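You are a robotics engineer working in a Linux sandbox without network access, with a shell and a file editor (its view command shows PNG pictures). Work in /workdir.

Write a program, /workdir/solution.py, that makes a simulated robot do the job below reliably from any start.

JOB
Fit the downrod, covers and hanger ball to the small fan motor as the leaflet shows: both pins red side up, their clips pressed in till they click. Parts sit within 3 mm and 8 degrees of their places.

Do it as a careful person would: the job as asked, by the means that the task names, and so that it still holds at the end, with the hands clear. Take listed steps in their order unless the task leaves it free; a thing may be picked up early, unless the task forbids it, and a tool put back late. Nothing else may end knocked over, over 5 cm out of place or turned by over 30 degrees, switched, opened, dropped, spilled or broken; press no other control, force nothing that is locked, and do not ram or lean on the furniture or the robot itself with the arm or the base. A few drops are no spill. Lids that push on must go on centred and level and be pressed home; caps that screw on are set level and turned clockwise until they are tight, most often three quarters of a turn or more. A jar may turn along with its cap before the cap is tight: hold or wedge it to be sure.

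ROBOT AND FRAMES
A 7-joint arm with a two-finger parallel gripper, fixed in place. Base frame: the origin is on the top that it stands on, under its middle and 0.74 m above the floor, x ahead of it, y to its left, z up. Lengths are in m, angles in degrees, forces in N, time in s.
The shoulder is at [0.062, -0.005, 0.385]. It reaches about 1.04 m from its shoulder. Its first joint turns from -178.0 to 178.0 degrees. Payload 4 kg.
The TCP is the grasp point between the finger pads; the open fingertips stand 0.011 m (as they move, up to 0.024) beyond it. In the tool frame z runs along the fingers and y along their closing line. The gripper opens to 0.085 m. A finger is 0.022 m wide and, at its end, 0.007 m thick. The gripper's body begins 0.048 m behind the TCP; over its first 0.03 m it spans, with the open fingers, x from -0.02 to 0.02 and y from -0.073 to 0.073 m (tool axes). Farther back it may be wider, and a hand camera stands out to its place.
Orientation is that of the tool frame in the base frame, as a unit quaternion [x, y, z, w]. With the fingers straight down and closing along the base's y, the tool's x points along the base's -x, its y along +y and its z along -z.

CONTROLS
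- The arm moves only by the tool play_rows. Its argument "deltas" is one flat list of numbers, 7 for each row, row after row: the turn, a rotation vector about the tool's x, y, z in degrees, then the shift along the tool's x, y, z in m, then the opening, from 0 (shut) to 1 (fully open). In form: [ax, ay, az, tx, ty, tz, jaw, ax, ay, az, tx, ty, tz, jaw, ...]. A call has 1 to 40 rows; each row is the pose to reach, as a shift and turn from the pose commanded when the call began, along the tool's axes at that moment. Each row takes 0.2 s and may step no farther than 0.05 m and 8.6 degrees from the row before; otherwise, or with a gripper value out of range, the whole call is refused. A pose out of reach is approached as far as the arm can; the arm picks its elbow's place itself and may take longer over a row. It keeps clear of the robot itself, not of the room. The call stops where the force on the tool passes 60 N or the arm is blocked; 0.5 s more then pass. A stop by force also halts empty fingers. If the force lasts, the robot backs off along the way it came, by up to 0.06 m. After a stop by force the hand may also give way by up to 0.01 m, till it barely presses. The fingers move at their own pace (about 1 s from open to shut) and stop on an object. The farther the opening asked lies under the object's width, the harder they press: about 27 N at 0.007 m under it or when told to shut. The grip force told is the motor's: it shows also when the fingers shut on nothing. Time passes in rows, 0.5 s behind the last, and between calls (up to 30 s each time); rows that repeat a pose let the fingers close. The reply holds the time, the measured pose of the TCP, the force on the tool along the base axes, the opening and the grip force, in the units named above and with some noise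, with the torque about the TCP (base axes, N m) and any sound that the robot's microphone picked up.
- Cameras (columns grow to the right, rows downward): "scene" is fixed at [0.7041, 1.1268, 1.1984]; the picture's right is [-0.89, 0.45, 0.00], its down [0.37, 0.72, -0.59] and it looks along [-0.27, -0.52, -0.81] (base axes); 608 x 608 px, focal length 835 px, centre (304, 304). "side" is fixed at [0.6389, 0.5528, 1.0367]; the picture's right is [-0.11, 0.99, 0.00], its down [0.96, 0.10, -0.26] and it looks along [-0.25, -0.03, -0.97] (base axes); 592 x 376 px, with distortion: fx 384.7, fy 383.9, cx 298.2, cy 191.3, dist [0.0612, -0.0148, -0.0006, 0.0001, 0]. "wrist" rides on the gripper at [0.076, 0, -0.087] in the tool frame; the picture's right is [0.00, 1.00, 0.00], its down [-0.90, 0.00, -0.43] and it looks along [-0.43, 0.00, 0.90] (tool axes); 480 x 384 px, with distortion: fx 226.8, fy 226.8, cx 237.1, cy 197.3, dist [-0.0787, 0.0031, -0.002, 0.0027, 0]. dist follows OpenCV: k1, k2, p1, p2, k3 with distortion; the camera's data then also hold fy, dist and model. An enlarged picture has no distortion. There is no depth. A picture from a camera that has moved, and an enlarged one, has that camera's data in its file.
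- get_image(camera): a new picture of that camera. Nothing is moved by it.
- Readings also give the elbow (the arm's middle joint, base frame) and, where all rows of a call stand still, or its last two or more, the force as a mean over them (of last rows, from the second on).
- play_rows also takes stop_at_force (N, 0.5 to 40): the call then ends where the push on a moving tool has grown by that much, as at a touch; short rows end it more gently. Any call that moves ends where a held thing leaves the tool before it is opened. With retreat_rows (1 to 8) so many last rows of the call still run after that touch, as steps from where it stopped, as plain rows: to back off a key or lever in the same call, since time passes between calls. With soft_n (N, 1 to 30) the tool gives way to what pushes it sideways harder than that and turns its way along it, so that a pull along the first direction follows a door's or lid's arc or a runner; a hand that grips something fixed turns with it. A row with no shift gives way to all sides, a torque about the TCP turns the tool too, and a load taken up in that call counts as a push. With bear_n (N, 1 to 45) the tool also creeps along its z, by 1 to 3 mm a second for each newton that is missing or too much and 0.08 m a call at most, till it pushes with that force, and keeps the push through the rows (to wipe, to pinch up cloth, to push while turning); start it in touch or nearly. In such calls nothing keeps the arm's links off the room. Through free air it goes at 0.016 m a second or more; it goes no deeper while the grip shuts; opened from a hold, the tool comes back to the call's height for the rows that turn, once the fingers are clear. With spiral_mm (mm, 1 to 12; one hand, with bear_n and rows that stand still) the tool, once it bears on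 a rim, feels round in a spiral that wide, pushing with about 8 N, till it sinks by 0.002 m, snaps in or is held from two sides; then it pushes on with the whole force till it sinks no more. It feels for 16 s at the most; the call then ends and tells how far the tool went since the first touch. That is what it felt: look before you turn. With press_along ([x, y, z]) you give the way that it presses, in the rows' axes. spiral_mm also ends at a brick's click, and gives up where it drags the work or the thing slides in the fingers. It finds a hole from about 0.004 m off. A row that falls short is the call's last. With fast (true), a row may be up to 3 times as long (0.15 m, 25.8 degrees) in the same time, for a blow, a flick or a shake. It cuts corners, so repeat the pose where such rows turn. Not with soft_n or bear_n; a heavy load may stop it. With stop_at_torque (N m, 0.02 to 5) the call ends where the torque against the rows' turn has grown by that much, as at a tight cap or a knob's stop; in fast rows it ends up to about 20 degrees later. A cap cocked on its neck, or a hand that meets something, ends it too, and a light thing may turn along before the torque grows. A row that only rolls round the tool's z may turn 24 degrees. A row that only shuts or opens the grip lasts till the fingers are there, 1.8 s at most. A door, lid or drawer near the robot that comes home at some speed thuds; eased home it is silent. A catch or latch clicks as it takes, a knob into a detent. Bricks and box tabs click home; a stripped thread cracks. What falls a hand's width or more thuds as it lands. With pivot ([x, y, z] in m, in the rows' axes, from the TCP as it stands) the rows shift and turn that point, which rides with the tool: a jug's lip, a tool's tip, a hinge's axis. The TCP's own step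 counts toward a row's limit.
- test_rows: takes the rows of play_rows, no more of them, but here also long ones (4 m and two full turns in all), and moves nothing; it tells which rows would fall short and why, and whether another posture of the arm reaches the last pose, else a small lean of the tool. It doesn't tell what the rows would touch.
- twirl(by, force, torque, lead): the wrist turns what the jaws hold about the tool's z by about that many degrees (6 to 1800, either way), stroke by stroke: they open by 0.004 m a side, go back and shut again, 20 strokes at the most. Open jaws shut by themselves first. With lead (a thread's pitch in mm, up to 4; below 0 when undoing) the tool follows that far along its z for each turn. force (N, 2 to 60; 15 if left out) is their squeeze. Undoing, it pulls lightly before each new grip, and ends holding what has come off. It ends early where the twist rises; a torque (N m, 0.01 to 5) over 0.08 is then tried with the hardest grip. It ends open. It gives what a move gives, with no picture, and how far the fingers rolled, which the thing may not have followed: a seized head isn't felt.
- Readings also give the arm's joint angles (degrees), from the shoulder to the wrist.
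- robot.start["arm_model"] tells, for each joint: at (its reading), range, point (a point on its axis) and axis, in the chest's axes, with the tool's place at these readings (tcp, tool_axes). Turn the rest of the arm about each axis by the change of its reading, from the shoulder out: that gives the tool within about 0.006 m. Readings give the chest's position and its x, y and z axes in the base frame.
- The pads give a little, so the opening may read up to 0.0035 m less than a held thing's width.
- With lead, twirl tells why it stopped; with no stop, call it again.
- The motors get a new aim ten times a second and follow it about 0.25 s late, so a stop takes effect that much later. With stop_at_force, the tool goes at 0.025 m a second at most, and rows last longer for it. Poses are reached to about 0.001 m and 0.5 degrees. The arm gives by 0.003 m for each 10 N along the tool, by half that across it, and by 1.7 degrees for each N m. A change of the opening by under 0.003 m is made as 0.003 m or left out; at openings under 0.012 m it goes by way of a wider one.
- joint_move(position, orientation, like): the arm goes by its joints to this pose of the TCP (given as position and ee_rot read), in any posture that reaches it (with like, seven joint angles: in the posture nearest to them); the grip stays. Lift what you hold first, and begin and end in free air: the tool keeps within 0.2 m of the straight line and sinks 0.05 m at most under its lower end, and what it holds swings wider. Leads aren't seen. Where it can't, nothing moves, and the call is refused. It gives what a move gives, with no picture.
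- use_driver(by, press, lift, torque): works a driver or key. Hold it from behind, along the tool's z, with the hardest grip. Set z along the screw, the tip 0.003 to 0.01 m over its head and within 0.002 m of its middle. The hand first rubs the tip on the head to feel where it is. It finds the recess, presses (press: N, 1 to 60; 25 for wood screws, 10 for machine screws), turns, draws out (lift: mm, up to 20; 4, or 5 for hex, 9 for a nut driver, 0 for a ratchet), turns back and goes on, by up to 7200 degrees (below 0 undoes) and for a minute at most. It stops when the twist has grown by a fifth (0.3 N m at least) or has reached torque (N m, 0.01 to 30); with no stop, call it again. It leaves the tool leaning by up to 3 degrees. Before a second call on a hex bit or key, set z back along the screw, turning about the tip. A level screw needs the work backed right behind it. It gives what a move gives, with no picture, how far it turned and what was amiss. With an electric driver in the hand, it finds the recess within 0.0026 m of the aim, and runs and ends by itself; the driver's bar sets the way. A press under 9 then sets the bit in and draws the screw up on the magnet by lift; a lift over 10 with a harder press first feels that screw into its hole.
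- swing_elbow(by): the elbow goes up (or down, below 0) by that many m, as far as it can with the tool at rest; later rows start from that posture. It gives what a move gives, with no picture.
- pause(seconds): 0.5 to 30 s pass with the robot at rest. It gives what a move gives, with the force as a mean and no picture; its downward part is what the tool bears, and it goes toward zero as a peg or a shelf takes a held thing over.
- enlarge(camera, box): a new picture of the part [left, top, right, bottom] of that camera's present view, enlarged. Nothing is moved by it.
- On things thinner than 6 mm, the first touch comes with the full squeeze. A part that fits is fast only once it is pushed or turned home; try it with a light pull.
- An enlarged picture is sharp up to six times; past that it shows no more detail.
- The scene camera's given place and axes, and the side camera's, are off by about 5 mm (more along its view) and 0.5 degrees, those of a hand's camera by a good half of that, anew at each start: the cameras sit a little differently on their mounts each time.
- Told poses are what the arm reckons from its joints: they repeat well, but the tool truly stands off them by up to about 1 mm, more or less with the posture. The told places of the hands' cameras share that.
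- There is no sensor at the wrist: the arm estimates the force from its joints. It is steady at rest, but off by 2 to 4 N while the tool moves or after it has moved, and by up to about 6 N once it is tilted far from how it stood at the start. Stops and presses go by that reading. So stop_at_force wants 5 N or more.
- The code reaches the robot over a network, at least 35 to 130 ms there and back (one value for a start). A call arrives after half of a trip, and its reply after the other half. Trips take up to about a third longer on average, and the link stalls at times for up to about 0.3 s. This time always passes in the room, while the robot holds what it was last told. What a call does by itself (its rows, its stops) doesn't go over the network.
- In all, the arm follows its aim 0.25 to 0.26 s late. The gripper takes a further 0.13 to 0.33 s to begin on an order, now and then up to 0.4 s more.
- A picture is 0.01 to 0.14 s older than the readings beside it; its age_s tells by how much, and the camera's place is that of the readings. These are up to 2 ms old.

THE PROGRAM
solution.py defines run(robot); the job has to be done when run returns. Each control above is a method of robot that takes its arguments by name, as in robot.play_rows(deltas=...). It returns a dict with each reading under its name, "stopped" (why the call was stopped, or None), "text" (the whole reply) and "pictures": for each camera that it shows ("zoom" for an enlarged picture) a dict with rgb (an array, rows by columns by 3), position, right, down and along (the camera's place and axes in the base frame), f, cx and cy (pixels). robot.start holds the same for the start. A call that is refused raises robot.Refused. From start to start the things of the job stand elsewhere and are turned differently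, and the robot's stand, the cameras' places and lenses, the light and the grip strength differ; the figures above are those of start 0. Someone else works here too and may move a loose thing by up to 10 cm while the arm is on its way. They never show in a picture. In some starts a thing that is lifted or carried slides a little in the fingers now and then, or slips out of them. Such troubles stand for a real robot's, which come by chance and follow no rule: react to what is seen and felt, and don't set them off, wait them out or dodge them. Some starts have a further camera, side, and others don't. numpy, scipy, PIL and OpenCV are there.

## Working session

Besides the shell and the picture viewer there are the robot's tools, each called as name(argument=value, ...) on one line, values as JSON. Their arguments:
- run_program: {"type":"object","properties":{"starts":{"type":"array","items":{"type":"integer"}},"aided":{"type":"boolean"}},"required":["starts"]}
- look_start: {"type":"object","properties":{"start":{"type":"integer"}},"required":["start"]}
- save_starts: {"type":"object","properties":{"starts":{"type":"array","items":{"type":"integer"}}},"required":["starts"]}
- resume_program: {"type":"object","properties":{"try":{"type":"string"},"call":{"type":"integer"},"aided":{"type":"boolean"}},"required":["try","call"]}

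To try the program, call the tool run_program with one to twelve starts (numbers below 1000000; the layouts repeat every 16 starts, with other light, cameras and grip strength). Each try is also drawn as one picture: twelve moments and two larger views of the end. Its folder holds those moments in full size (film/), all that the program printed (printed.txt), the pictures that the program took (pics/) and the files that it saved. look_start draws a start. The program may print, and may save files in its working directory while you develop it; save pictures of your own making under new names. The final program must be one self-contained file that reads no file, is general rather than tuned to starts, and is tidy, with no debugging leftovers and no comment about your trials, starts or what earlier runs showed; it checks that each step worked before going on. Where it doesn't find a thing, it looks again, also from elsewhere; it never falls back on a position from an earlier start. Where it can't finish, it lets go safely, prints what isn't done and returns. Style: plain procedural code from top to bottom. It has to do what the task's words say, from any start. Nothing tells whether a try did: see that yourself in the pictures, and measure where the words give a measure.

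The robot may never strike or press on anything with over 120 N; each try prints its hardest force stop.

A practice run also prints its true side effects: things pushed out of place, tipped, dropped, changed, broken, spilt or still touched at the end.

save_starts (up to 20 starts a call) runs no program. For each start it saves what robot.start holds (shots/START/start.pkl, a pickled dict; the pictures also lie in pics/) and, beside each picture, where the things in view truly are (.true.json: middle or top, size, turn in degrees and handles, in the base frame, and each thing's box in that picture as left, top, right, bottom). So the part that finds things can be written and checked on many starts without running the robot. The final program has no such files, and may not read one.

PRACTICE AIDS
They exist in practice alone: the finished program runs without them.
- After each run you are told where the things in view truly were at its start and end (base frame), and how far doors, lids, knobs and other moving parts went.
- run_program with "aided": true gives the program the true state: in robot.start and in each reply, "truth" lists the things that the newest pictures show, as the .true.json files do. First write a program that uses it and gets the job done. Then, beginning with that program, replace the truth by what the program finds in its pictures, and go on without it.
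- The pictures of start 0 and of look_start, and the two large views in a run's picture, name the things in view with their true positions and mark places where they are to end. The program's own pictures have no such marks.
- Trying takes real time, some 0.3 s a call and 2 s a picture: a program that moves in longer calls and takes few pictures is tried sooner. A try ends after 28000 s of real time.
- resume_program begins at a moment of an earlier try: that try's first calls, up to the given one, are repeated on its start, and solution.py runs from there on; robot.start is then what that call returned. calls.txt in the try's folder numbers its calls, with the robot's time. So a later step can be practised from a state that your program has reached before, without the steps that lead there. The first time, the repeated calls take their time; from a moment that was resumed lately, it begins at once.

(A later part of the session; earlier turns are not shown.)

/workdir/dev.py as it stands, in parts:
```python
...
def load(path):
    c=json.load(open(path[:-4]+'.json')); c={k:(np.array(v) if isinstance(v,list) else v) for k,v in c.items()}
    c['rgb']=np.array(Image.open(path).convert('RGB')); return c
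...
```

```bash
cd /workdir && n=$(grep -n "DONE ball" runs/027_start203/log.txt | cut -d: -f1); tail -n +$n runs/027_start203/log.txt | grep -v "enlarge\|pause\|get_image\|view.*scene" | sed 's/  */ /g; s/drift.*//' | cut -c1-175 | head -60; ls runs/027_start203/state*
```

```text
DONE ball [0.1 1.5 0.3] [ 1.1 5.7 194.9] [1.3 0.2 0.1]
==== checkpoint ball call 871
PLAN upper pin cpu 6 ('[11.5 0. 24.7] [ 0. 0. 180.]', 'w 12 cost 0', 'direct short 0 roll 0')
>> pick upper pin
 #872 play_ t 1294.4 [ -0.6 5.7 296.4] [ 1.2 -11.5 -179.8] F [ 1.5 -2.5 -1.5] w 23.9 {'stops so far': 1} 
>> stand_tall
 #873 play_ t 1300.4 [ -0.6 5.8 370.6] [ 1.2 -0.2 180. ] F [-0. -0.3 0. ] w 23.9 {'stops so far': 1} 
>> stand_tall
TROUBLE the arm found no clear way
>> recover upper pin
 #874 play_ t 1307.0 [ -0.8 6. 419.8] [ 1.2 -0.2 180. ] F [ 2.4 -0.1 0.6] w 23.9 {'stops so far': 1} 
PLAN upper pin cpu 7 ('[11.5 0. 24.7] [ 0. 0. 180.]', 'w 12 cost 0', 'direct short 0 roll 0')
>> pick upper pin
>> stand_tall
TROUBLE the arm found no clear way
>> recover upper pin
 #875 play_ t 1321.8 [ -0.6 6.2 470.4] [ 1.2 -0.2 180. ] F [ 0.5 -1. 0.4] w 23.9 {'stops so far': 1} 
PLAN upper pin cpu 5 ('[11.5 0. 24.7] [ 0. 0. 180.]', 'w 12 cost 0', 'direct short 0 roll 0')
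>> pick upper pin
>> stand_tall
TROUBLE the arm found no clear way
>> recover upper pin
 #876 play_ t 1334.0 [ -0.5 6.2 519.6] [ 1.2 -0.2 180. ] F [ 1.4 -2. 0.6] w 23.9 {'stops so far': 1} 
PLAN upper pin cpu 6 ('[11.5 0. 24.7] [ 0. 0. 180.]', 'w 12 cost 0', 'direct short 0 roll 0')
>> pick upper pin
>> stand_tall
TROUBLE the arm found no clear way
>> recover upper pin
 #877 play_ t 1347.0 [ -0.6 6.3 569.2] [ 1.1 -0.2 180. ] F [ 1.5 -2.5 0.2] w 23.9 {'stops so far': 1} 
PLAN upper pin cpu 6 ('[11.5 0. 24.7] [ 0. 0. 180.]', 'w 12 cost 0', 'direct short 0 roll 0')
>> pick upper pin
>> stand_tall
TROUBLE the arm found no clear way
>> recover upper pin
 #878 play_ t 1359.1 [ -0.8 6.4 585.6] [ 1.1 -0.2 180. ] F [ 1.5 -1.7 0.4] w 23.9 {'out of reach, approached as far as the arm can': 'row 4 (row 4: joint 6 at its end (1 is at
PLAN upper pin cpu 6 ('[11.5 0. 24.7] [ 0. 0. 180.]', 'w 12 cost 0', 'direct short 0 roll 0')
>> pick upper pin
>> stand_tall
TROUBLE the arm found no clear way
>> recover upper pin
 #879 play_ t 1371.0 [ -3.6 6.6 589.7] [ 1.2 -0.6 179.9] F [ 0.4 -0.6 2.6] w 23.9 {'out of reach, approached as far as the arm can': 'row 2 (row 2: joint 6 at its end (1 is at
PLAN upper pin cpu 7 ('[11.5 0. 24.7] [ 0. 0. 180.]', 'w 12 cost 0', 'direct short 0 roll 0')
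>> pick upper pin
>> stand_tall
TROUBLE the arm found no clear way
>> recover upper pin
 #880 play_ t 1384.0 [ -6.9 6. 593.6] [ 1.2 -1. 179.7] F [ 3. -0.8 1.8] w 23.9 {'out of reach, approached as far as the arm can': 'row 2 (row 2: joint 6 at its end (1 is at th
PLAN upper pin cpu 7 ('[11.5 0. 24.7] [ 0. 0. 180.]', 'w 12 cost 0', 'direct short 0 roll 0')
>> pick upper pin
>> stand_tall
TROUBLE the arm found no clear way
>> recover upper pin
 #881 play_ t 1398.5 [-10.1 6.2 599.6] [ 1.3 -1.4 179.5] F [1.3 0.8 1. ] w 23.9 {'out of reach, approached as far as the arm can': 'row 2 (row 2: joint 6 at its end (1 is at t
PLAN upper pin cpu 6 ('[11.5 0. 24.7] [ 0. 0. 180.]', 'w 12 cost 0', 'direct short 0 roll 0')
>> pick upper pin
>> stand_tall
TROUBLE the arm found no clear way
>> recover upper pin
 #882 play_ t 1411.0 [-13. 6.5 604. ] [ 1.3 -1.9 179.3] F [ 0.5 -0.2 -0.3] w 23.9 {'out of reach, approached as far as the arm can': 'row 2 (row 2: joint 6 at its end (1 is at
PLAN upper pin cpu 6 ('[11.5 0. 24.7] [ 0. 0. 180.]', 'w 12 cost 0', 'direct short 0 roll 0')
runs/027_start203/state058.pkl
runs/027_start203/state099.pkl
runs/027_start203/state203.pkl
runs/027_start203/state669.pkl
runs/027_start203/state737.pkl
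runs/027_start203/state780.pkl
runs/027_start203/state825.pkl
runs/027_start203/state871.pkl
```

```bash
cd /workdir && python3 -m t.tr3 027_start203 "click_home lower" 1 60 | cut -c1-130 | grep -v "^  mv"; echo; python3 -m t.tr3 027_start209 "click_home lower" 1 44 | cut -c1-130; tail -5 runs/027_start209/log.txt | cut -c1-150
```

```text
>> click_home lower clip
>> find_hole lower clip
     v117 pin [0.0, 0.0, 107.0] t0 y0 | clip [-21.0, 3.0, 124.0] t1 y2
        est lower clip [-20.7 -0.2 102.8] [ 1.3 0.1 -0.3] misfit [5.9 0.9 0.3]
>> press_down lower clip 3.435320020698043 -5
     v119 pin [0.0, 0.0, 107.0] t0 y-1 | clip [-20.0, 4.0, 119.0] t0 y1
>> let_go lower clip
>> inspect_clip lower clip
     v121 pin [0.0, 0.0, 107.0] t18 y0 | clip [-19.0, 7.0, 117.0] t22 y-12
        est lower clip [-18. -17.5 91. ] [-47.9 -39.3 -37.6] misfit [-5.8 18. 80.1]
>> right_pin lower clip
>> pick lower pin
     v123 pin [0.0, 0.0, 107.0] t18 y0 | clip [-19.0, 7.0, 117.0] t22 y-12
     v125 pin [0.0, 0.0, 107.0] t18 y0 | clip [-19.0, 7.0, 117.0] t22 y-12
>> roll_upright lower pin
     v127 pin [0.0, 0.0, 107.0] t16 y-1 | clip [-19.0, 7.0, 117.0] t20 y-13
     v129 pin [0.0, 0.0, 108.0] t2 y0 | clip [-19.0, 4.0, 119.0] t7 y-11
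>> slide_home lower pin
     v131 pin [0.0, 0.0, 107.0] t2 y0 | clip [-19.0, 4.0, 119.0] t7 y-13
     v133 pin [0.0, 0.0, 107.0] t2 y0 | clip [-19.0, 4.0, 119.0] t7 y-13
     v135 pin [0.0, 0.0, 107.0] t2 y0 | clip [-19.0, 4.0, 119.0] t7 y-13
>> let_go lower pin
     v137 pin [0.0, 0.0, 107.0] t1 y0
>> pick lower clip
     v139 pin [0.0, 0.0, 107.0] t1 y0
        est lower clip [-205.7 -114.5 13.5] [ 0.1 1.7 -0.6] 
     v141 pin [0.0, 0.0, 107.0] t1 y0
        est lower clip [-205.7 -115. 13.3] [ 0.1 1.3 -1. ] 
     v143 pin [0.0, 0.0, 107.0] t1 y0
        est lower clip [-205.7 -114.8 13.2] [-0.4 1.5 -0.9] 
>> lift lower clip

>> click_home lower clip
>> find_hole lower clip
  mv [-20.8, 14.0, 170.6] [-89.1, -19.7, -179.8] F [-0.1, 3.8, 1.3] w 1.2 
     v124 pin [0.0, 0.0, 107.0] t2 y0 | clip [-21.0, -2.0, 138.0] t13 y1
        est lower clip [-20.7 -0.4 101.3] [ 0.4 -0.4 -0.6] misfit [3.8 0.6 0.7]
>> press_down lower clip 1.2904691253599196 -5
  mv [-20.7, 14.0, 168.8] [-89.1, -19.7, -179.8] F [0.5, 3.1, 1.3] w 1.2 
  mv [-20.7, 14.0, 168.7] [-89.1, -19.7, -179.8] F [0.5, 2.8, 1.0] w 1.2 
  mv [-21.4, 14.5, 168.8] [-89.1, -19.7, -179.8] F [1.2, 2.2, 0.5] w 1.2 
     v126 pin [0.0, 0.0, 107.0] t2 y0 | clip [-22.0, -1.0, 136.0] t13 y1
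>> let_go lower clip
  mv [-22.6, 14.6, 167.8] [-88.8, -19.2, 179.8] F [-1.6, 2.7, -0.8] w 5.6 
  mv [-21.5, 18.4, 185.7] [-88.9, -19.1, 179.9] F [-0.4, 2.5, -2.1] w 6.0 
  mv [-39.8, 42.9, 225.0] [-88.9, -19.1, 179.9] F [-0.1, 2.3, -1.5] w 6.0 
>> inspect_clip lower clip
  mv [-39.2, 43.3, 279.6] [-88.8, -19.2, 180.0] F [0.9, 2.0, -1.4] w 6.0 
  mv [-61.2, 3.9, 193.9] [-179.1, 25.0, -179.8] F [1.8, 2.6, 1.4] w 6.0 
     v128 pin [0.0, 0.0, 107.0] t7 y0 | clip [-31.0, -17.0, 85.0] t95 y-127
        est lower clip [-29.8 1.6 93.8] [64.8 3.9 16.6] misfit [-3.5 8.7 65.6]
>> pick lower clip
  mv [-61.2, 4.0, 280.3] [-179.2, 25.0, -179.7] F [0.7, 2.2, -0.3] w 6.0 
  mv [-44.2, -34.6, 189.3] [-115.3, 25.1, 179.9] F [-0.0, 1.6, 2.3] w 6.0 
     v130 pin [0.0, 0.0, 107.0] t7 y0 | clip [-31.0, -17.0, 85.0] t95 y-127
        est lower clip [-19.6 -3.4 94.7] [53.4 3.6 15.2] misfit [-2.4 3.9 54.5]
  mv [-44.3, -34.6, 189.3] [-115.2, 25.0, 179.8] F [0.1, 1.5, 2.6] w 12.7 
  mv [-44.7, -34.3, 310.6] [-115.2, 24.9, 179.9] F [2.2, 1.5, -0.2] w 12.7 
  mv [-28.0, 9.9, 190.0] [-34.9, -24.5, 176.0] F [0.4, 2.3, 3.2] w 12.7 
     v132 pin [0.0, 0.0, 107.0] t2 y0 | clip [-31.0, -17.0, 85.0] t95 y-127
        est lower clip [-21.9 -7.8 94.8] [43.2 14.2 19. ] misfit [-2.3 11.5 46.4]
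TROUBLE there is no way to take the lower clip
  mv [-27.6, 10.0, 250.6] [-34.7, -24.6, 176.1] F [1.9, 4.1, 0.6] w 12.7 
      rod change [ 0.  -0.1  0.1] [0.6 2.  1.3] now [-0.6  0.7 90.6] [1.4 2.  1.2] misfit [-0.4  0.5  2.4]
PLAN lower clip cpu 11 None
TROUBLE there is no way to take the lower clip
 #287 play_ {'stop_at_force': 15} t 396.4 [-27.6  10.  250.6] [-34.7 -24.6 176.1] F [1.9 4.1 0.6] w 12.7   
END real 810
```

```bash
cd /workdir && cat ov.py | head -40; sed -n 1,60p dev.py; rm -f v/a.png; python3 ov.py 027_start203 3 520 "lower clip" 119 120 121 122 123 124 && ls -la v/a.png
```

```text
# ov.py run cols width names ids... : saved views with the outlines of the named things as believed when the picture was taken
import sys
from dev import *
run,cols,w,names=sys.argv[1],int(sys.argv[2]),int(sys.argv[3]),[n.replace('_',' ') for n in sys.argv[4].split(',') if n!='-']
ims=[]
for n in sys.argv[5:]:
    v=view(run,int(n)); B={k:dict(T=T,held=h,shape=SHAPES[k.split()[-1]]) for k,(T,h) in v['things'].items()}
    ims.append(draw(v,[B[k] for k in names if k in B],scale=min(w/v['rgb'].shape[1],0.8*w/v['rgb'].shape[0]),others=list(B.values())))
tile(ims,cols,'v/a.png'); print('ok')
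import json,numpy as np,cv2
from PIL import Image
def load(path):
    c=json.load(open(path[:-4]+'.json')); c={k:(np.array(v) if isinstance(v,list) else v) for k,v in c.items()}
    c['rgb']=np.array(Image.open(path).convert('RGB')); return c
def pr(c,P):
    d=np.array(P)-c['position']; z=d@c['along']
    return np.stack([c['f']*(d@c['right'])/z+c['cx']-.5,c['f']*(d@c['down'])/z+c['cy']-.5],-1)
def rect(c,O,ex,ey,xr,yr,res=0.1,grid=5,shift=(0,0)):
    """rectified picture on a plane, mm grid"""
    xs=np.arange(xr[0],xr[1],res); ys=np.arange(yr[1],yr[0],-res)
    X,Y=np.meshgrid(xs,ys); P=np.array(O)+(X[...,None]*np.array(ex)+Y[...,None]*np.array(ey))/1000
    uv=(pr(c,P)+shift).astype(np.float32); im=cv2.remap(c['rgb'],uv[...,0],uv[...,1],cv2.INTER_CUBIC)
    ov=im.copy()
    for x in range(int(np.ceil(xr[0]/grid))*grid,int(xr[1]),grid):
        u=int(round((x-xr[0])/res)); cv2.line(ov,(u,0),(u,len(ys)),(0,255,255),1); 
    for y in range(int(np.ceil(yr[0]/grid))*grid,int(yr[1]),grid):
        v=int(round((yr[1]-y)/res)); cv2.line(ov,(0,v),(len(xs),v),(0,255,255),1)
    im=cv2.addWeighted(im,.75,ov,.25,0)
    for x in range(int(np.ceil(xr[0]/grid))*grid,int(xr[1]),grid): cv2.putText(im,str(x),(int((x-xr[0])/res)+1,10),0,.35,(255,0,255))
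    for y in range(int(np.ceil(yr[0]/grid))*grid,int(yr[1]),grid): cv2.putText(im,str(y),(0,int((yr[1]-y)/res)-1),0,.35,(255,0,255))
    return im
def tile(ims,cols,out):
    h=max(i.shape[0] for i in ims);w=max(i.shape[1] for i in ims)
    W=np.zeros((h*((len(ims)+cols-1)//cols),w*cols,3),np.uint8)
    for k,i in enumerate(ims): W[(k//cols)*h:(k//cols)*h+i.shape[0],(k%cols)*w:(k%cols)*w+i.shape[1]]=i
    Image.fromarray(W).save(out)
import pickle,core
from core import *
np.set_printoptions(precision=2,suppress=True,linewidth=200)
def lenses(): return dict(wrist=estimate(np.eye(4),[3,3,4,.3,.3,.3]),scene=estimate(np.eye(4),[5,5,10,.5,.5,.5]))
def view(run,n,lens=None):
    d=pickle.load(open(f'runs/{run}/view{n:03d}.pkl','rb')); p=d['picture']; p['rgb']=cv2.imdecode(p['rgb'],1)
    if lens is None:
        lens=lenses()
        for k in lens: lens[k]['T']=d['lens'][k]
    if 'arm' not in rig: set_up(types.SimpleNamespace(start=pickle.load(open('shots/0/start.pkl','rb'))))
    if 'arm' in d: rig['arm']=d['arm']
    rig['joints']=d['joints'] if 'joints' in d else (postures(d['tool'],np.zeros(7)) or [np.zeros(7)])[0]
    rig.update(tool=d['tool'],width=d['width'],mount=d['mount'],lens=lens,drift=d.get('drift',np.eye(4)))
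    v=make_view(p,d['camera']); v.update(id=n,things=d['things'],truth=d['truth'],call=d['call'],reading=d['tool']); return v
def draw(v,bodies=(),scale=1,others=(),text='',crop=None):
    im=cv2.resize(v['rgb'],None,fx=scale,fy=scale,interpolation=cv2.INTER_CUBIC if scale>1 else cv2.INTER_AREA)
    for b in bodies:
        P,T=outline(v,b,[o for o in others if o is not b])
        for u in (project(v,carry(placed(b,v),P))+.5)*scale-.5: im[min(int(round(u[1])),im.shape[0]-1),min(int(round(u[0])),im.shape[1]-1)]=(255,0,255)
    if crop: im=np.ascontiguousarray(im[int(crop[1]*scale):int(crop[3]*scale),int(crop[0]*scale):int(crop[2]*scale)])
    cv2.putText(im,f"{v.get('id','')} {text}",(2,12),0,.45,(0,255,255)); return im
def pt(T): return '%s %s'%(np.round(T[:3,3],2),np.round(Rotation.from_matrix(T[:3,:3]).as_euler('ZYX',degrees=True),2))
from scipy.spatial import cKDTree
from scipy.optimize import least_squares
def refine(pairs,unknowns,par,rebuild,reaches=(6,4,3,2),others=(),psig=2.0):
    """joint fit of poses and shape parameters; rebuild(par) resets the bodies' shapes"""
    keys=list(par); p00=np.array([par[k] for k in keys],float)
    for reach in reaches:
        rebuild(par); obs=[]; pairs=[(v,b) for v,b in pairs if len(outline(v,b,[o for o in others if o is not b])[0])>3]
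        for v,b in pairs:
            P,T=outline(v,b,[o for o in others if o is not b]); px,n=pixels_and_normals(v,b,P,T); o,c=nearest_edges(v,px,n,reach)
            obs.append((P,T,px+o[:,None]*n,n,np.sqrt(c)))
        T0=[u['T'].copy() for u in unknowns]; last=[None]
ok
-rw-r--r-- 1 agent agent 1246786 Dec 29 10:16 v/a.png
```

View /workdir/v/a.png

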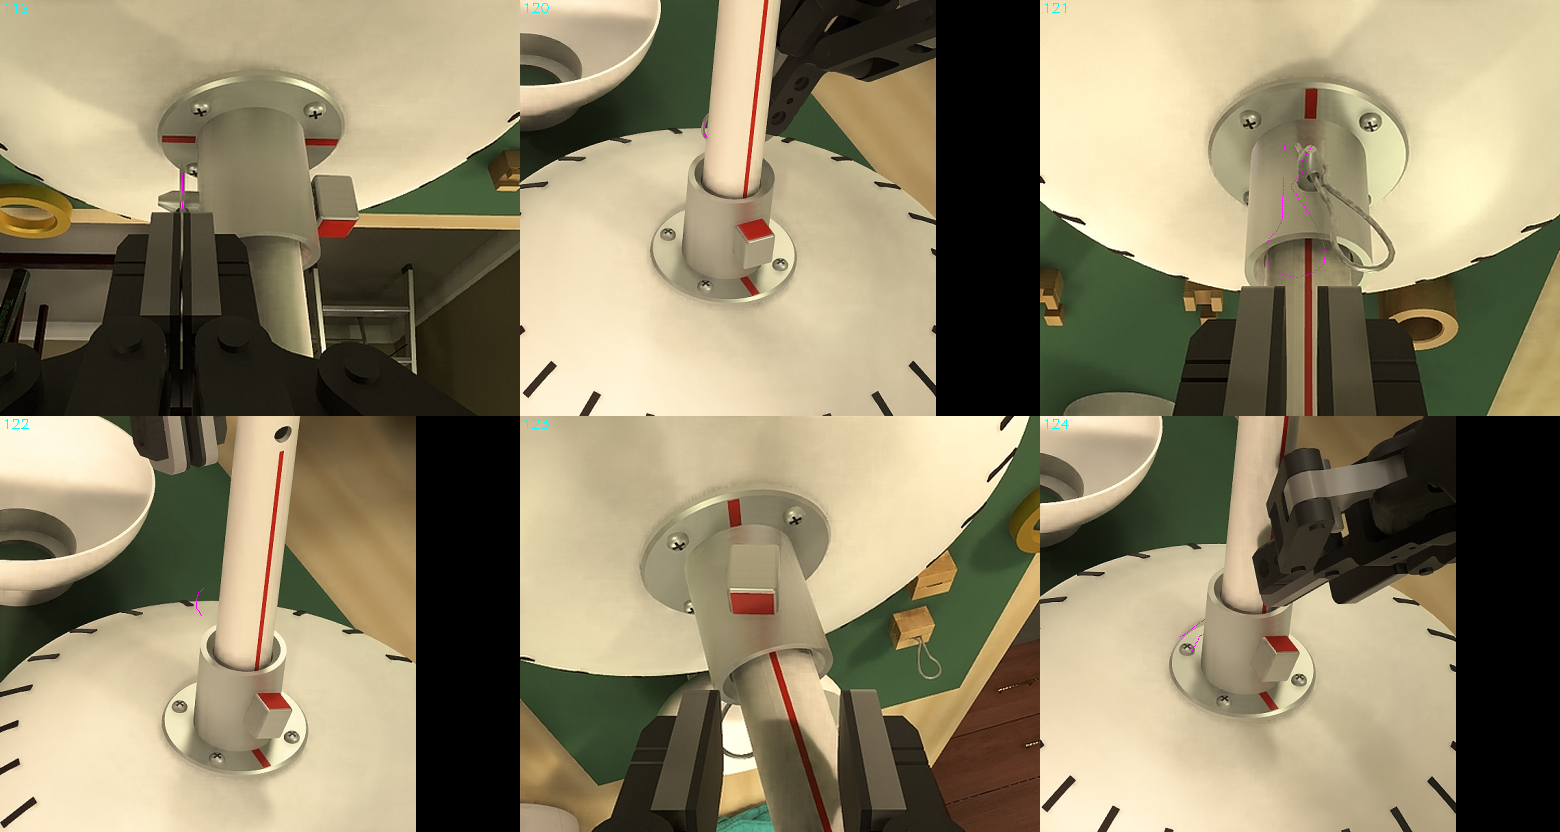

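```bash
cd /workdir && cat src/c_vision.py; grep -n -A8 "view 122" runs/027_start203/log.txt | cut -c1-190
```

```text
# ---------------------------------------------------------------- fitting outlines to pictures

def doubt(body, spread, axes=np.eye(4)):
    """Takes the body's pose as known but for this spread along and about the axes, which are given in its own frame."""
    R, p = axes[:3, :3], axes[:3, 3]
    motions = np.block([[R, np.radians(np.cross(p, R.T)).T], [np.zeros((3, 3)), R]]) * spread
    body.update(prior=body["T"].copy(), trust=inverse(motions @ motions.T))
    if body["shape"] and body["shape"].get("plain"):
        body["trust"][5, 5] += 100   # nothing shows how it is turned about its axis
    return body


def estimate(T, spread, shape=None, held=False):
    """A pose that fitting may improve. That of a held thing is given in the tool frame."""
    return doubt(dict(T=T.copy(), shape=shape, held=held), spread)


def rely_on(body, slack):
    """Takes the last fit as what is known of the pose from now on, with some slack."""
    body.update(prior=body["T"].copy(), trust=inverse(body["scatter"] + np.diag(np.square(slack))))


def camera_pose(picture):
    T = shift(1000 * np.asarray(picture["position"]))
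    axes = np.column_stack([picture["right"], picture["down"], picture["along"]])
    T[:3, :3] = Rotation.from_matrix(axes).as_matrix()
    return T


def make_view(picture, camera):
    """An undistorted picture with all that is needed to project into it."""
    f, cx, cy = picture["f"], picture["cx"] - 0.5, picture["cy"] - 0.5
    rgb = np.ascontiguousarray(picture["rgb"], np.uint8)
    if picture.get("dist") is not None:
        lens = np.array([[f, 0, cx], [0, picture.get("fy", f), cy], [0, 0, 1]])
        rgb = cv2.undistort(rgb, lens, np.asarray(picture["dist"], float), None,
                            np.array([[f, 0, cx], [0, f, cy], [0, 0, 1]]))
    soft = cv2.GaussianBlur(np.sqrt(rgb.astype(np.float32) + 8), (0, 0), 0.8)
    gx, gy = (cv2.Scharr(soft, -1, i, 1 - i) / 32 for i in (1, 0))
    told, drift = camera_pose(picture), rig["drift"].copy()
    drift[:3, 3] *= 1.5 / max(np.linalg.norm(drift[:3, 3]), 1.5)   # the arm's reckoning is never farther off
    return dict(camera=camera, rgb=rgb, gx=gx, gy=gy, f=f, centre=np.array([cx, cy]), told=told,
                grain=max(0.03, 2.5 * float(np.percentile(np.linalg.norm(gx, axis=2), 40))),
                lens=rig["lens"][camera], drift=estimate(drift, [0.7] * 3 + [0.1] * 3), links=links(rig["joints"], 14),
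                tool=told @ inverse(rig["mount"]) if camera == "wrist" else rig["tool"].copy(), width=rig["width"])


def true_tool(view):
    """Where the tool stood; the drift is what the arm's own reckoning is off by."""
    return view["tool"] @ view["drift"]["T"]


def eye_pose(view):
    return (true_tool(view) @ rig["mount"] if view["camera"] == "wrist" else view["told"]) @ view["lens"]["T"]


def project(view, points):
    local = carry(inverse(eye_pose(view)), points)
    return view["f"] * local[..., :2] / np.maximum(local[..., 2:], 1.0) + view["centre"]


def on_plane(view, pixels, height):
    """Where the rays through these pixels meet a level plane."""
    eye = eye_pose(view)
    flat = (np.asarray(pixels, float) - view["centre"]) / view["f"]
    rays = flat @ eye[:3, :2].T + eye[:3, 2]
    return eye[:3, 3] + rays * (height - eye[2, 3]) / np.minimum(rays[..., 2:], -1e-3)


def in_picture(view, pixels, border=2):
    rows, columns = view["rgb"].shape[:2]
    return np.all((pixels >= border) & (pixels <= np.array([columns, rows]) - 1 - border), axis=-1)


def sample(image, pixels):
    """Bilinear samples at a two-dimensional array of pixels."""
    return cv2.remap(image, pixels.astype(np.float32), None, cv2.INTER_LINEAR)


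def placed(body, view):
    return true_tool(view) @ body["T"] if body["held"] else body["T"]


def hidden(points, eye, shape, T):
    """Which points a shape standing at T hides from the eye."""
    back = inverse(T)
    points = carry(back, points)
    sight = carry(back, eye) - points
    rays = unit(sight)
    middle, radius = shape["bound"]
    nearest = np.sum((middle - points) * rays, axis=1)
    half = np.sqrt(np.maximum(radius ** 2 + nearest ** 2 - np.sum((middle - points) ** 2, axis=1), 0))
    first, last = np.maximum(nearest - half, 0.5), np.minimum(nearest + half, np.linalg.norm(sight, axis=1) - 25)
    meets = np.flatnonzero((half > 0) & (last > first))
    steps = first[meets, None] + (last - first)[meets, None] * np.linspace(0, 1, 70) ** 1.3
    covered = np.zeros(len(points), bool)
    covered[meets] = shape["solid"](points[meets, None] + steps[..., None] * rays[meets, None]).any(axis=1)
    return covered


def in_sight(view, points, bodies):
    """The indices of the points that lie in the picture and that neither the robot nor these bodies hide."""
    eye = eye_pose(view)[:3, 3]
    seen = np.flatnonzero(in_picture(view, project(view, points)))
    if view["camera"] == "scene":
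        off_ray = np.cross(unit(points[seen] - eye)[:, None], view["links"] - eye)
        nearer = np.linalg.norm(view["links"] - eye, axis=1) < np.linalg.norm(points[seen] - eye, axis=1)[:, None]
        seen = seen[~np.any(nearer & (np.linalg.norm(off_ray, axis=2) < 50), axis=1)]
        seen = seen[~hidden(points[seen], eye, STAND, np.eye(4))]
    hand = hand_shape(view["width"] if view["width"] > 3 else -2)   # nothing is made out through a mere slit
    for shape, pose in [(b["shape"], placed(b, view)) for b in bodies] + [(hand, true_tool(view))]:
        seen = seen[~hidden(points[seen], eye, shape, pose)]
    return seen


def outline(view, body, others=()):
    """Points and tangents, in the body's frame, of the edges that the view should show."""
    T = placed(body, view)
    points, tangents = edges_from(body["shape"], carry(inverse(T), eye_pose(view)[:3, 3]))
    seen = in_sight(view, carry(T, points), [body] + [other for other in others if other is not body])
    return points[seen], tangents[seen]


def pixels_and_normals(view, body, points, tangents):
    T = placed(body, view)
    pixels = project(view, carry(T, points))
    along = unit(project(view, carry(T, points + 0.1 * tangents)) - pixels)
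    return pixels, along[:, ::-1] * [1, -1]


def pixels_per_mm(view, body):
    return view["f"] / np.linalg.norm(carry(placed(body, view), body["shape"]["bound"][0]) - eye_pose(view)[:3, 3])


def sides(view, body):
    """How many pixels beside the outline its edges lie: a wire has two."""
    half = WIRE / 2 * pixels_per_mm(view, body)
    return (-half, half) if "wire" in body["shape"] else (0.0,)


def edge_strength(view, pixels, normals, offsets):
    """Contrast across the outline, at these offsets along each normal, in units of the picture's grain."""
    total = 0
    for aside in (-1.2, 0, 1.2):
        spots = (pixels + aside * normals[:, ::-1] * [-1, 1])[:, None] + offsets[:, None] * normals[:, None]
        total = total + sample(view["gx"], spots) * normals[:, :1, None] + sample(view["gy"], spots) * normals[:, 1:, None]
    return np.linalg.norm(total, axis=2) / (3 * view["grain"])


def nearest_edges(view, body, pixels, normals, reach):
    """For each outline point the offset of the likeliest edge within reach, and how clear it is (0 to 1)."""
    offsets, halves = np.arange(-np.ceil(reach) - 1, np.ceil(reach) + 2), sides(view, body)
    strength = np.prod([edge_strength(view, pixels, normals, offsets + h) for h in halves], axis=0) ** (1 / len(halves))
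    before, here, after = strength[:, :-2], strength[:, 1:-1], strength[:, 2:]
    clear = np.where((here >= before) & (here > after), here ** 2 / (here ** 2 + 2.5), 0)
    best = np.argmax(clear * here ** 0.3 * np.exp(-(offsets[1:-1] / reach) ** 2), axis=1)
    a, b, c, clear = (v[np.arange(len(best)), best] for v in (before, here, after, clear))
    return offsets[1:-1][best] + np.clip((c - a) / np.maximum(4 * b - 2 * a - 2 * c, 1e-6), -0.5, 0.5), clear


def support(view, body, others=(), reach=1.6):
    """The share of the body's outline in sight that lies on edges of the picture, and the share that is in sight."""
    points, tangents = outline(view, body, others)
    if len(points) < 12:
        return 0.0, 0.0
    offsets, clear = nearest_edges(view, body, *pixels_and_normals(view, body, points, tangents), reach)
    return float(np.mean(clear * (np.abs(offsets) <= reach))), min(1.0, len(points) / len(body["shape"]["lines"]))


def edge_maps(view):
    """For twelve directions, how clearly an edge crosses each near every pixel."""
    if "maps" not in view:
        xx, xy, yy = (np.sum(view[a] * view[b], axis=2) for a, b in (("gx", "gx"), ("gx", "gy"), ("gy", "gy")))
        energy = xx + yy
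        sharp = energy / (energy + 0.6 * cv2.dilate(energy, np.ones((3, 3))) + 5 * view["grain"] ** 2) / (energy + 1e-9)
        view["maps"] = []
        for a in np.arange(12) * np.pi / 12:
            c, s = float(np.cos(a)), float(np.sin(a))
            along = c * c * xx + 2 * c * s * xy + s * s * yy
            response = 1.6 * sharp * along * (along / (energy + 1e-9)) ** 4
            view["maps"].append(cv2.GaussianBlur(cv2.dilate(response, np.ones((2, 2))), (0, 0), 1.0))
    return view["maps"]


def colour_maps(view):
    """How well every pixel matches each of the parts' colours."""
    if "colours" not in view:
        r, g, b = np.moveaxis(cv2.GaussianBlur(view["rgb"].astype(np.float32) + 4, (0, 0), 0.8), -1, 0)

        def between(value, none, full):
            return np.clip((value - none) / (full - none), 0, 1)

        grey = between(g / b, 1.48, 1.34) * between(r / g, 0.8, 0.9) * between(r / g, 1.25, 1.15)
        black = between(g, 150, 105) * between(g - r, 12, 6) * between(r - b, 40, 25)
        view["colours"] = dict(grey=grey, other=1 - grey, white=grey * between(g, 60, 110), black=black,
                               red=between(r / g, 1.25, 1.7) * between((g - b) / np.maximum(r - b, 1), 0.46, 0.34),
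                               brass=between(g / b, 1.6, 2.1) * between(r / g, 0.95, 1.05))
    return view["colours"]


def patches(part, T, eye):
    """The colours and points by which a part standing at T is known from the eye."""
    sight = unit(carry(inverse(T), eye))
    return [(colour, carry(T, points)) for colour, points, facing in PAINT[part] if facing is None or sight @ facing > 0.3]


def slide(maps, pixels, reach):
    """The mean of each map at its pixel, for every shift of the pixels by up to reach."""
    side = 2 * reach + 1
    total = np.zeros((side, side), np.float32)
    for image, (u, v) in zip(maps, (np.floor(pixels + 1).astype(int) - reach).tolist()):
        window = image[max(v, 0):max(v + side, 0), max(u, 0):max(u + side, 0)]
        if window.size:
            total[max(-v, 0):max(-v, 0) + window.shape[0], max(-u, 0):max(-u, 0) + window.shape[1]] += window
    return total / max(len(pixels), 1)


def shift_scores(view, body, pixels, normals, reach):
    """How well an outline lies on the edges when shifted by each step up to reach pixels."""
    maps = [edge_maps(view)[k] for k in np.round(np.arctan2(normals[:, 1], normals[:, 0]) / np.pi * 12).astype(int) % 12]
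    return np.mean([slide(maps, pixels + half * normals, reach) for half in sides(view, body)], axis=0)


def best_shift(view, body, pixels, normals, reach):
    reach = int(np.ceil(reach))
    score = shift_scores(view, body, pixels, normals, reach)
    steps = np.arange(-reach, reach + 1) / reach
    row, column = np.unravel_index(np.argmax(score * (1 - 0.1 * (steps ** 2 + steps[:, None] ** 2))), score.shape)
    return np.array([column - reach, row - reach], float)


def solve(matches, unknowns, tolerance):
    """Moves the unknown poses so that the matched outline points fall on their edges."""
    where = {id(u): slice(6 * i, 6 * i + 6) for i, u in enumerate(unknowns)}
    for _ in range(3):
        errors = [inverse(u["prior"]) @ u["T"] for u in unknowns]
        H = block_diag(*[u["trust"] for u in unknowns])
        g = H @ np.concatenate([np.r_[E[:3, 3], turn_vector(E)] for E in errors])
        for view, body, points, normals, targets, clear in matches:
            T = inverse(eye_pose(view)) @ placed(body, view)
            local = carry(T, points)
            flat = local[:, :2] / local[:, 2:]
            miss = np.sum((view["f"] * flat + view["centre"] - targets) * normals, axis=1)
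            pull = view["f"] / local[:, 2:] * np.c_[normals, -np.sum(flat * normals, axis=1)]
            J = np.zeros((len(points), len(g)))
            to_tool = inverse(true_tool(view)) @ eye_pose(view)
            drifts = int(body["held"]) - int(view["camera"] == "wrist")
            for u, way, at in ((body, pull @ T[:3, :3], points), (view["lens"], -pull, local),
                               (view["drift"], drifts * pull @ to_tool[:3, :3].T, carry(to_tool, local))):
                if id(u) in where:
                    J[:, where[id(u)]] = np.c_[way, np.radians(np.cross(at, way))]
            noise = 0.3 ** 2 + (0.1 * pixels_per_mm(view, body)) ** 2
            weight = clear / (1 + (miss / tolerance) ** 2) ** 2 * 16 / (len(points) + 40) / noise
            H += J.T @ (J * weight[:, None])
            g += J.T @ (miss * weight)
        scatter = inverse(H)
        step = -scatter @ g
        for u in unknowns:
            part = where[id(u)]
            u.update(T=u["T"] @ shift(step[part][:3]) @ turn(step[part][3:]), scatter=scatter[part, part])


def fit(pairs, unknowns, search=0.0, others=(), reaches=(9, 6, 4, 2.5, 2)):
    """Fits the unknowns to pairs of a view and a body, after a coarse search over so many mm.

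    Returns each pair's support and share in sight."""
    for step, reach in enumerate(([None] if search else []) + list(reaches)):
        if step % 2 == 0 or search and step == 1:
            outlines = [(view, body, *outline(view, body, others)) for view, body in pairs]
        matches = []
        for view, body, points, tangents in outlines:
            if len(points) >= 12:
                pixels, normals = pixels_and_normals(view, body, points, tangents)
                if reach is None:
                    jump, clear = best_shift(view, body, pixels, normals, search * pixels_per_mm(view, body)), 0.5
                else:
                    offsets, clear = nearest_edges(view, body, pixels, normals, reach)
                    jump = offsets[:, None] * normals
                matches.append((view, body, points, normals, pixels + jump, clear))
        solve(matches, unknowns, 0.7 * (reach or 1e3))
    return np.array([support(view, body, others) for view, body in pairs])


563:   view 122 scene
564-LIKELIEST lower clip of 91 q 0.68 colour 1.00 [-22.2  -6.8 100.7] [-43.3 -38.2 -34.9] cpu 2
565-OBSERVE ok ['lower clip', 'lower pin', 'rod'] ['motor'] 0.62 [[0.59, 0.66], [0.66, 0.23]] drift [-0.3 -7.  -0.1] [ 0.  -0.   0.2]
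566-      lower clip change [  2.1   4.  -14.4] [-3.6  1.1 -5.7] now [-18.  -17.5  91. ] [-47.9 -39.3 -37.6] misfit [-5.8 18.  80.1]
567-      lower pin change [0.4 0.4 0.4] [  1.8  -0.7 -14.8] now [ 16.5   0.4 107. ] [  0.1  -0.6 -16. ] misfit [ 0.5  0.4 16. ]
568-      rod change [-0.3  0.2 -0.2] [-0.6 -0.6 -0.4] now [-0.   0.7 91. ] [-0.3 -0.5 -0.3] misfit [-0.   0.2  1.8]
569->> right_pin lower clip
570-PLAN lower pin cpu 4 ('[23.7  0.  15.6] [  0.  35. 180.]', 'w 12 cost 3', 'direct short 0 roll 0')
571->> pick lower pin
```

```bash
cd /workdir && sed -n '505,563p' runs/027_start203/log.txt | grep -v "enlarge\|get_image\|view.*scene" | sed 's/  */ /g' | cut -c1-175; python3 - <<'EOF'
import pickle,numpy as np
for n in range(111,125,2):
    d=pickle.load(open(f'/workdir/runs/027_start203/view{n:03d}.pkl','rb'))
    print(n,[ (t['centre'],t['yaw']) for t in d['truth'] if 'motor' in t['name']])
EOF
```

```text
OBSERVE ok ['lower clip', 'lower pin', 'rod'] ['motor'] 0.97 [[0.97, 0.29], [0.96, 0.45]] drift [-0.6 0.1 0.6] [-0.1 -0. 0. ]
 lower clip change [-0. 0.2 -0. ] [-0.5 -0.3 -0.3] now [-20.4 -0.1 117.1] [ 0.7 -0.5 -0.8] misfit [20.5 0.4 1.1]
 lower pin change [0. 0. 0.] [-0.3 0.2 -0.1] now [ 16.3 0.3 106.5] [ 0. -0. -1.5] misfit [0.2 0.7 2. ]
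 rod change [-0.1 0. -0. ] [0.1 0. 0. ] now [ 0.2 0.5 91.1] [0.3 0.1 0. ] misfit [0.1 0.2 1.1]
 #244 play_ {'stop_at_force': 8} t 332.1 [-20.3 25.1 163.2] [ 92.4 31.5 -179.8] F [ 3.3 -1.9 -0.4] w 1.3 
 #245 pause {'seconds': 0.6} t 333.2 [-20.5 25. 163.2] [ 92.4 31.5 -179.8] F [ 3.3 -1.9 -0.4] w 1.3 
 view 115 wrist
OBSERVE ok ['lower clip', 'lower pin', 'rod'] ['motor'] 0.99 [[0.99, 0.29], [1.0, 0.18]] drift [-0.7 -0. 0.9] [-0.1 -0.1 0. ]
 lower clip change [ 0.1 -0. -0. ] [ 0.2 -0.1 -0. ] now [-19.7 0.3 114.6] [ 1.8 -0. -0. ] misfit [17.9 0.6 0.5]
 lower pin change [ 0. -0. 0.] [-0.2 0.1 0.1] now [ 16.3 0.3 106.5] [-0.2 0.1 -1.4] misfit [0.2 0.7 2.1]
 rod change [-0. -0. 0.] [0. 0. 0.] now [ 0.2 0.5 91.1] [0.3 0.1 0. ] misfit [0.1 0.2 1. ]
 #248 play_ {'stop_at_force': 8} t 334.7 [-21.7 24.6 160.3] [ 91.8 31.4 -179.8] F [ 2. -2.5 1.3] w 1.3 
>> click_home lower clip
>> find_hole lower clip
 #249 play_ {'stop_at_force': 6} t 337.7 [-21.5 24.6 151.2] [ 91.8 31.4 -179.8] F [ 2.6 -1.5 -0.7] w 1.3 
 #250 pause {'seconds': 0.6} t 338.9 [-21.4 24.7 151.2] [ 91.8 31.4 -179.8] F [ 2.6 -1.6 -0.7] w 1.3 
 view 117 wrist
OBSERVE ok ['lower clip', 'lower pin', 'rod'] ['motor'] 0.98 [[0.96, 0.21], [1.0, 0.3]] drift [-0.6 -0.1 0.4] [-0. -0. -0.]
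 lower clip change [ 0. -0.5 0.1] [ 0. 0.2 -0.3] now [-20.7 -0.2 102.8] [ 1.3 0.1 -0.3] misfit [5.9 0.9 0.3]
 lower pin change [-0.2 0.1 -0. ] [-0.2 0.2 -0.1] now [ 16.1 0.4 106.5] [-0.4 0.3 -1.6] misfit [-0. 0.7 2.3]
 rod change [0. 0. 0.] [-0.1 0. 0. ] now [ 0.3 0.5 91.1] [0.2 0.1 0. ] misfit [0.1 0.2 1.1]
INJECT weak
>> press_down lower clip 3.435320020698043 -5
 #253 play_ t 340.8 [-21.2 25.6 150.2] [ 91.8 31.4 -179.8] F [ 3.7 -4.3 0.5] w 1.3 
 #254 play_ t 341.8 [-21.3 25.7 149.1] [ 91.8 31.4 -179.8] F [ 3.9 -3.3 1.2] w 1.3 
 #255 play_ t 342.8 [-20.9 26.4 146.8] [ 91.8 31.4 -179.8] F [ 2. -1. 2.] w 1.3 
 #256 play_ t 343.6 [-21.2 25.1 146.2] [ 91.9 31.4 -179.9] F [ 3.6 -1.4 1.7] w 1.3 
 #257 play_ t 344.6 [-20.8 26.3 146.5] [ 91.8 31.5 -179.8] F [ 2.5 -3.4 1.3] w 1.3 
 #258 pause {'seconds': 0.6} t 345.8 [-20.8 26.4 146.4] [ 91.8 31.5 -179.8] F [ 2.6 -3.4 1.4] w 1.3 
 view 119 wrist
OBSERVE ok ['lower pin', 'rod'] ['motor'] 0.90 [[0.93, 0.69], [0.87, 0.65]] drift [-0.4 -0.2 0.3] [-0. 0. -0.]
 lower pin change [ 0. -0.3 0.1] [-1.3 -0.2 0.4] now [ 16.1 0.1 106.6] [-1.7 0.1 -1.2] misfit [0. 0.8 3.3]
 rod change [ 0. -0. 0.] [-0. 0. 0.] now [ 0.3 0.5 91.1] [0.2 0.1 0.1] misfit [0.1 0.2 1.1]
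>> let_go lower clip
 #261 play_ t 348.1 [-20.8 26.5 146.4] [ 92. 31. -179.6] F [ 1.9 -1.6 1.9] w 4.8 
 #262 play_ {'stop_at_force': 10} t 349.9 [-21.4 30. 163.5] [ 92. 31. -179.6] F [ 2.2 -1.8 0.1] w 4.8 
 #263 play_ t 352.1 [-22.2 56.4 206. ] [ 92. 31. -179.6] F [ 1.6 -4.2 -0.4] w 4.8 
TRUE cross pin [ -0.2 0. 106.8] yaw -0.0 tilt 0
TRUE spring clip [-20.2 4.1 117.8] yaw -0.0 tilt 5
>> inspect_clip lower clip
 #266 play_ t 354.3 [-21.6 56.4 280.1] [ 91.9 30.9 -179.7] F [ 0.6 -2.2 1.8] w 4.8 
 #267 joint t 360.2 [-61.4 3.4 280. ] [-178.6 24.8 -179.8] F [ 3.8 -3. 1.6] w 4.8 [ 60 16 15 121 -43 33 -101]
 #268 play_ t 361.7 [-61. 4.1 193.4] [-178.6 24.8 -179.8] F [ 2. -2.7 2.1] w 4.8 
 #269 pause {'seconds': 0.6} t 362.9 [-60.9 4.2 193.9] [-178.6 24.8 -179.8] F [ 2.2 -2.5 2.1] w 4.8 
 view 121 wrist
111 [([0.282, 0.44, 0.066], 90.0)]
113 [([0.282, 0.44, 0.066], 90.0)]
115 [([0.282, 0.44, 0.066], 90.0)]
117 [([0.282, 0.44, 0.066], 90.0)]
119 [([0.282, 0.44, 0.066], 90.0)]
121 [([0.275, 0.441, 0.066], 90.0)]
123 [([0.275, 0.441, 0.066], 90.0)]
```

```bash
cd /workdir && python3 -m t.tr3 027_start209 "lift lower clip" 1 40 | cut -c1-130; n=$(grep -n "lift lower clip" runs/027_start209/log.txt | head -1| cut -d: -f1); tail -n +$n runs/027_start209/log.txt | grep "OBSERVE\|LIKEL\|SLID\|view.*wrist\|STATIONS\|shows" | cut -c1-130 | head -30
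```

```text
>> lift lower clip
  mv [-144.8, -89.1, 76.4] [-90.1, -33.0, -180.0] F [1.9, 3.8, -1.8] w 1.2 
  mv [-145.0, -88.9, 108.4] [-90.1, -32.9, 180.0] F [0.6, 2.3, -1.5] w 1.2 
     v105 pin [0.0, 0.0, 107.0] t0 y0
        est lower clip [-145.1 -114.6 58.6] [-0.7 -0.3 -0.5] 
>> bring_in lower clip
  mv [-144.9, -89.1, 220.3] [-90.1, -33.0, -180.0] F [0.4, 3.2, -0.5] w 1.2 
  mv [-50.7, 24.9, 189.0] [-88.9, -32.8, 179.8] F [0.6, 3.0, 1.5] w 1.2 
     v108 pin [0.0, 0.0, 107.0] t0 y0 | clip [-51.0, 2.0, 161.0] t0 y1
     v110 pin [0.0, 0.0, 107.0] t0 y0 | clip [-51.0, 2.0, 161.0] t0 y1
        est lower clip [-51.6 -0. 139.3] [ 1.3 0.3 -0.2] misfit [42.9 31. 0.8]
  mv [-20.2, 25.0, 170.0] [-90.0, -32.3, -180.0] F [-0.8, 3.5, -0.3] w 1.2 
     v112 pin [0.0, 0.0, 107.0] t0 y0 | clip [-21.0, 3.0, 142.0] t1 y0
        est lower clip [-21.8 0.4 120.7] [1.1 1. 0.1] misfit [24.2 1.1 1.1]
     v114 pin [0.0, 0.0, 107.0] t0 y0 | clip [-21.0, 3.0, 142.0] t1 y0
  mv [-19.6, 24.8, 166.8] [-90.5, -32.6, -179.1] F [0.1, 2.2, -0.1] w 1.2 
     v116 pin [0.0, 0.0, 107.0] t0 y0 | clip [-20.0, 2.0, 138.0] t1 y0
        est lower clip [-19. -0.1 117. ] [ 0.8 -1.2 -0.1] misfit [20. 1.7 1.2]
  mv [-19.9, 25.2, 164.5] [-90.5, -32.2, 179.8] F [-0.3, 5.0, 1.7] w 1.2 
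     v118 pin [0.0, 0.0, 107.0] t0 y0 | clip [-21.0, 3.0, 136.0] t1 y-1
        est lower clip [-22. 0.5 115. ] [0.9 1.5 0.5] misfit [17.8 1.4 1.6]
     v120 pin [0.0, 0.0, 107.0] t0 y0 | clip [-21.0, 3.0, 136.0] t1 y-1
     v122 pin [0.0, 0.0, 107.0] t0 y0 | clip [-21.0, 3.0, 136.0] t1 y-1
        est lower clip [-20.6 -3.8 101. ] [ -0.9 0.1 -13. ] misfit [ 3.8 3.9 13.1]
  mv [-20.3, 13.7, 181.3] [-89.1, -19.5, -179.8] F [-1.5, 2.9, -1.3] w 1.2 
>> click_home lower clip
>> find_hole lower clip
  mv [-20.8, 14.0, 170.6] [-89.1, -19.7, -179.8] F [-0.1, 3.8, 1.3] w 1.2 
     v124 pin [0.0, 0.0, 107.0] t2 y0 | clip [-21.0, -2.0, 138.0] t13 y1
        est lower clip [-20.7 -0.4 101.3] [ 0.4 -0.4 -0.6] misfit [3.8 0.6 0.7]
>> press_down lower clip 1.2904691253599196 -5
  mv [-20.7, 14.0, 168.8] [-89.1, -19.7, -179.8] F [0.5, 3.1, 1.3] w 1.2 
  mv [-20.7, 14.0, 168.7] [-89.1, -19.7, -179.8] F [0.5, 2.8, 1.0] w 1.2 
  mv [-21.4, 14.5, 168.8] [-89.1, -19.7, -179.8] F [1.2, 2.2, 0.5] w 1.2 
     v126 pin [0.0, 0.0, 107.0] t2 y0 | clip [-22.0, -1.0, 136.0] t13 y1
>> let_go lower clip
  mv [-22.6, 14.6, 167.8] [-88.8, -19.2, 179.8] F [-1.6, 2.7, -0.8] w 5.6 
  mv [-21.5, 18.4, 185.7] [-88.9, -19.1, 179.9] F [-0.4, 2.5, -2.1] w 6.0 
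  mv [-39.8, 42.9, 225.0] [-88.9, -19.1, 179.9] F [-0.1, 2.3, -1.5] w 6.0 
>> inspect_clip lower clip
   view 105 wrist
OBSERVE ok ['lower clip'] [] 0.97 [[0.97, 0.6], [0.97, 0.86]] drift [-0.2  0.  -0.2] [-0. -0. -0.]
shows [-30.   0.  44.] True
STATIONS lower clip [[-30.0, 0.0, 44.0], [0.0, 0.0, 24.0]]
   view 108 wrist
OBSERVE ok ['motor'] [] 0.88 [[0.88, 0.68], [0.89, 0.73]] drift [-0.  -0.1  0.5] [-0.  -0.1 -0. ]
   view 110 wrist
OBSERVE ok ['lower clip', 'lower pin', 'rod'] ['motor'] 0.98 [[0.97, 0.58], [0.99, 0.85]] drift [-0.1 -0.   0.8] [-0.  -0.1  0. ]
   view 112 wrist
OBSERVE ok ['lower clip', 'lower pin', 'rod'] ['motor'] 0.88 [[0.86, 0.58], [0.92, 0.12]] drift [0.2 0.  0.6] [-0.  -0.2 -0. ]
   view 114 wrist
LIKELIEST lower clip of 36 q 0.94 colour 1.00 [ 1.4 21.3  5.5] [-1.8 -1.3 38.8] cpu 2
SLID? lower clip False
   view 116 wrist
OBSERVE ok ['lower clip', 'lower pin', 'rod'] ['motor'] 0.97 [[0.96, 0.57], [0.98, 0.11]] drift [-0.2 -0.2  0.7] [-0.1 -0.2 -0. ]
   view 118 wrist
OBSERVE ok ['lower clip', 'lower pin', 'rod'] ['motor'] 0.87 [[0.82, 0.58], [0.98, 0.12]] drift [0.2 0.1 0.7] [-0.1 -0.2 -0. ]
   view 120 wrist
LIKELIEST lower clip of 36 q 0.99 colour 1.00 [  1.7  -4.5 -14. ] [ -2.8  -1.8 -13.5] cpu 2
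SLID? lower clip True
   view 122 wrist
OBSERVE ok ['lower clip', 'lower pin', 'rod'] ['motor'] 0.88 [[0.88, 0.53], [0.0, 0.0]] drift [0.2 0.1 0.6] [-0.1 -0.2 -0.1]
   view 124 wrist
OBSERVE ok ['lower clip', 'lower pin', 'rod'] ['motor'] 0.97 [[0.98, 0.56], [0.93, 0.11]] drift [-0.4 -0.2  1.3] [-0.2 -0.2 -0.1]
   view 126 wrist
OBSERVE ok ['lower pin', 'rod'] ['motor'] 0.84 [[0.8, 0.51], [0.88, 0.67]] drift [-0.3  0.2  1. ] [-0.1 -0.2 -0.1]
   view 128 wrist
LIKELIEST lower clip of 91 q 0.60 colour 1.00 [-26.4   2.2  99. ] [58.4 -2.2 10.1] cpu 2
OBSERVE ok ['lower clip', 'lower pin', 'rod'] ['motor'] 0.67 [[0.63, 0.9], [0.64, 0.2]] drift [ 0.1 -0.5  0.1] [-0. -0.  0.]
   view 130 wrist
```

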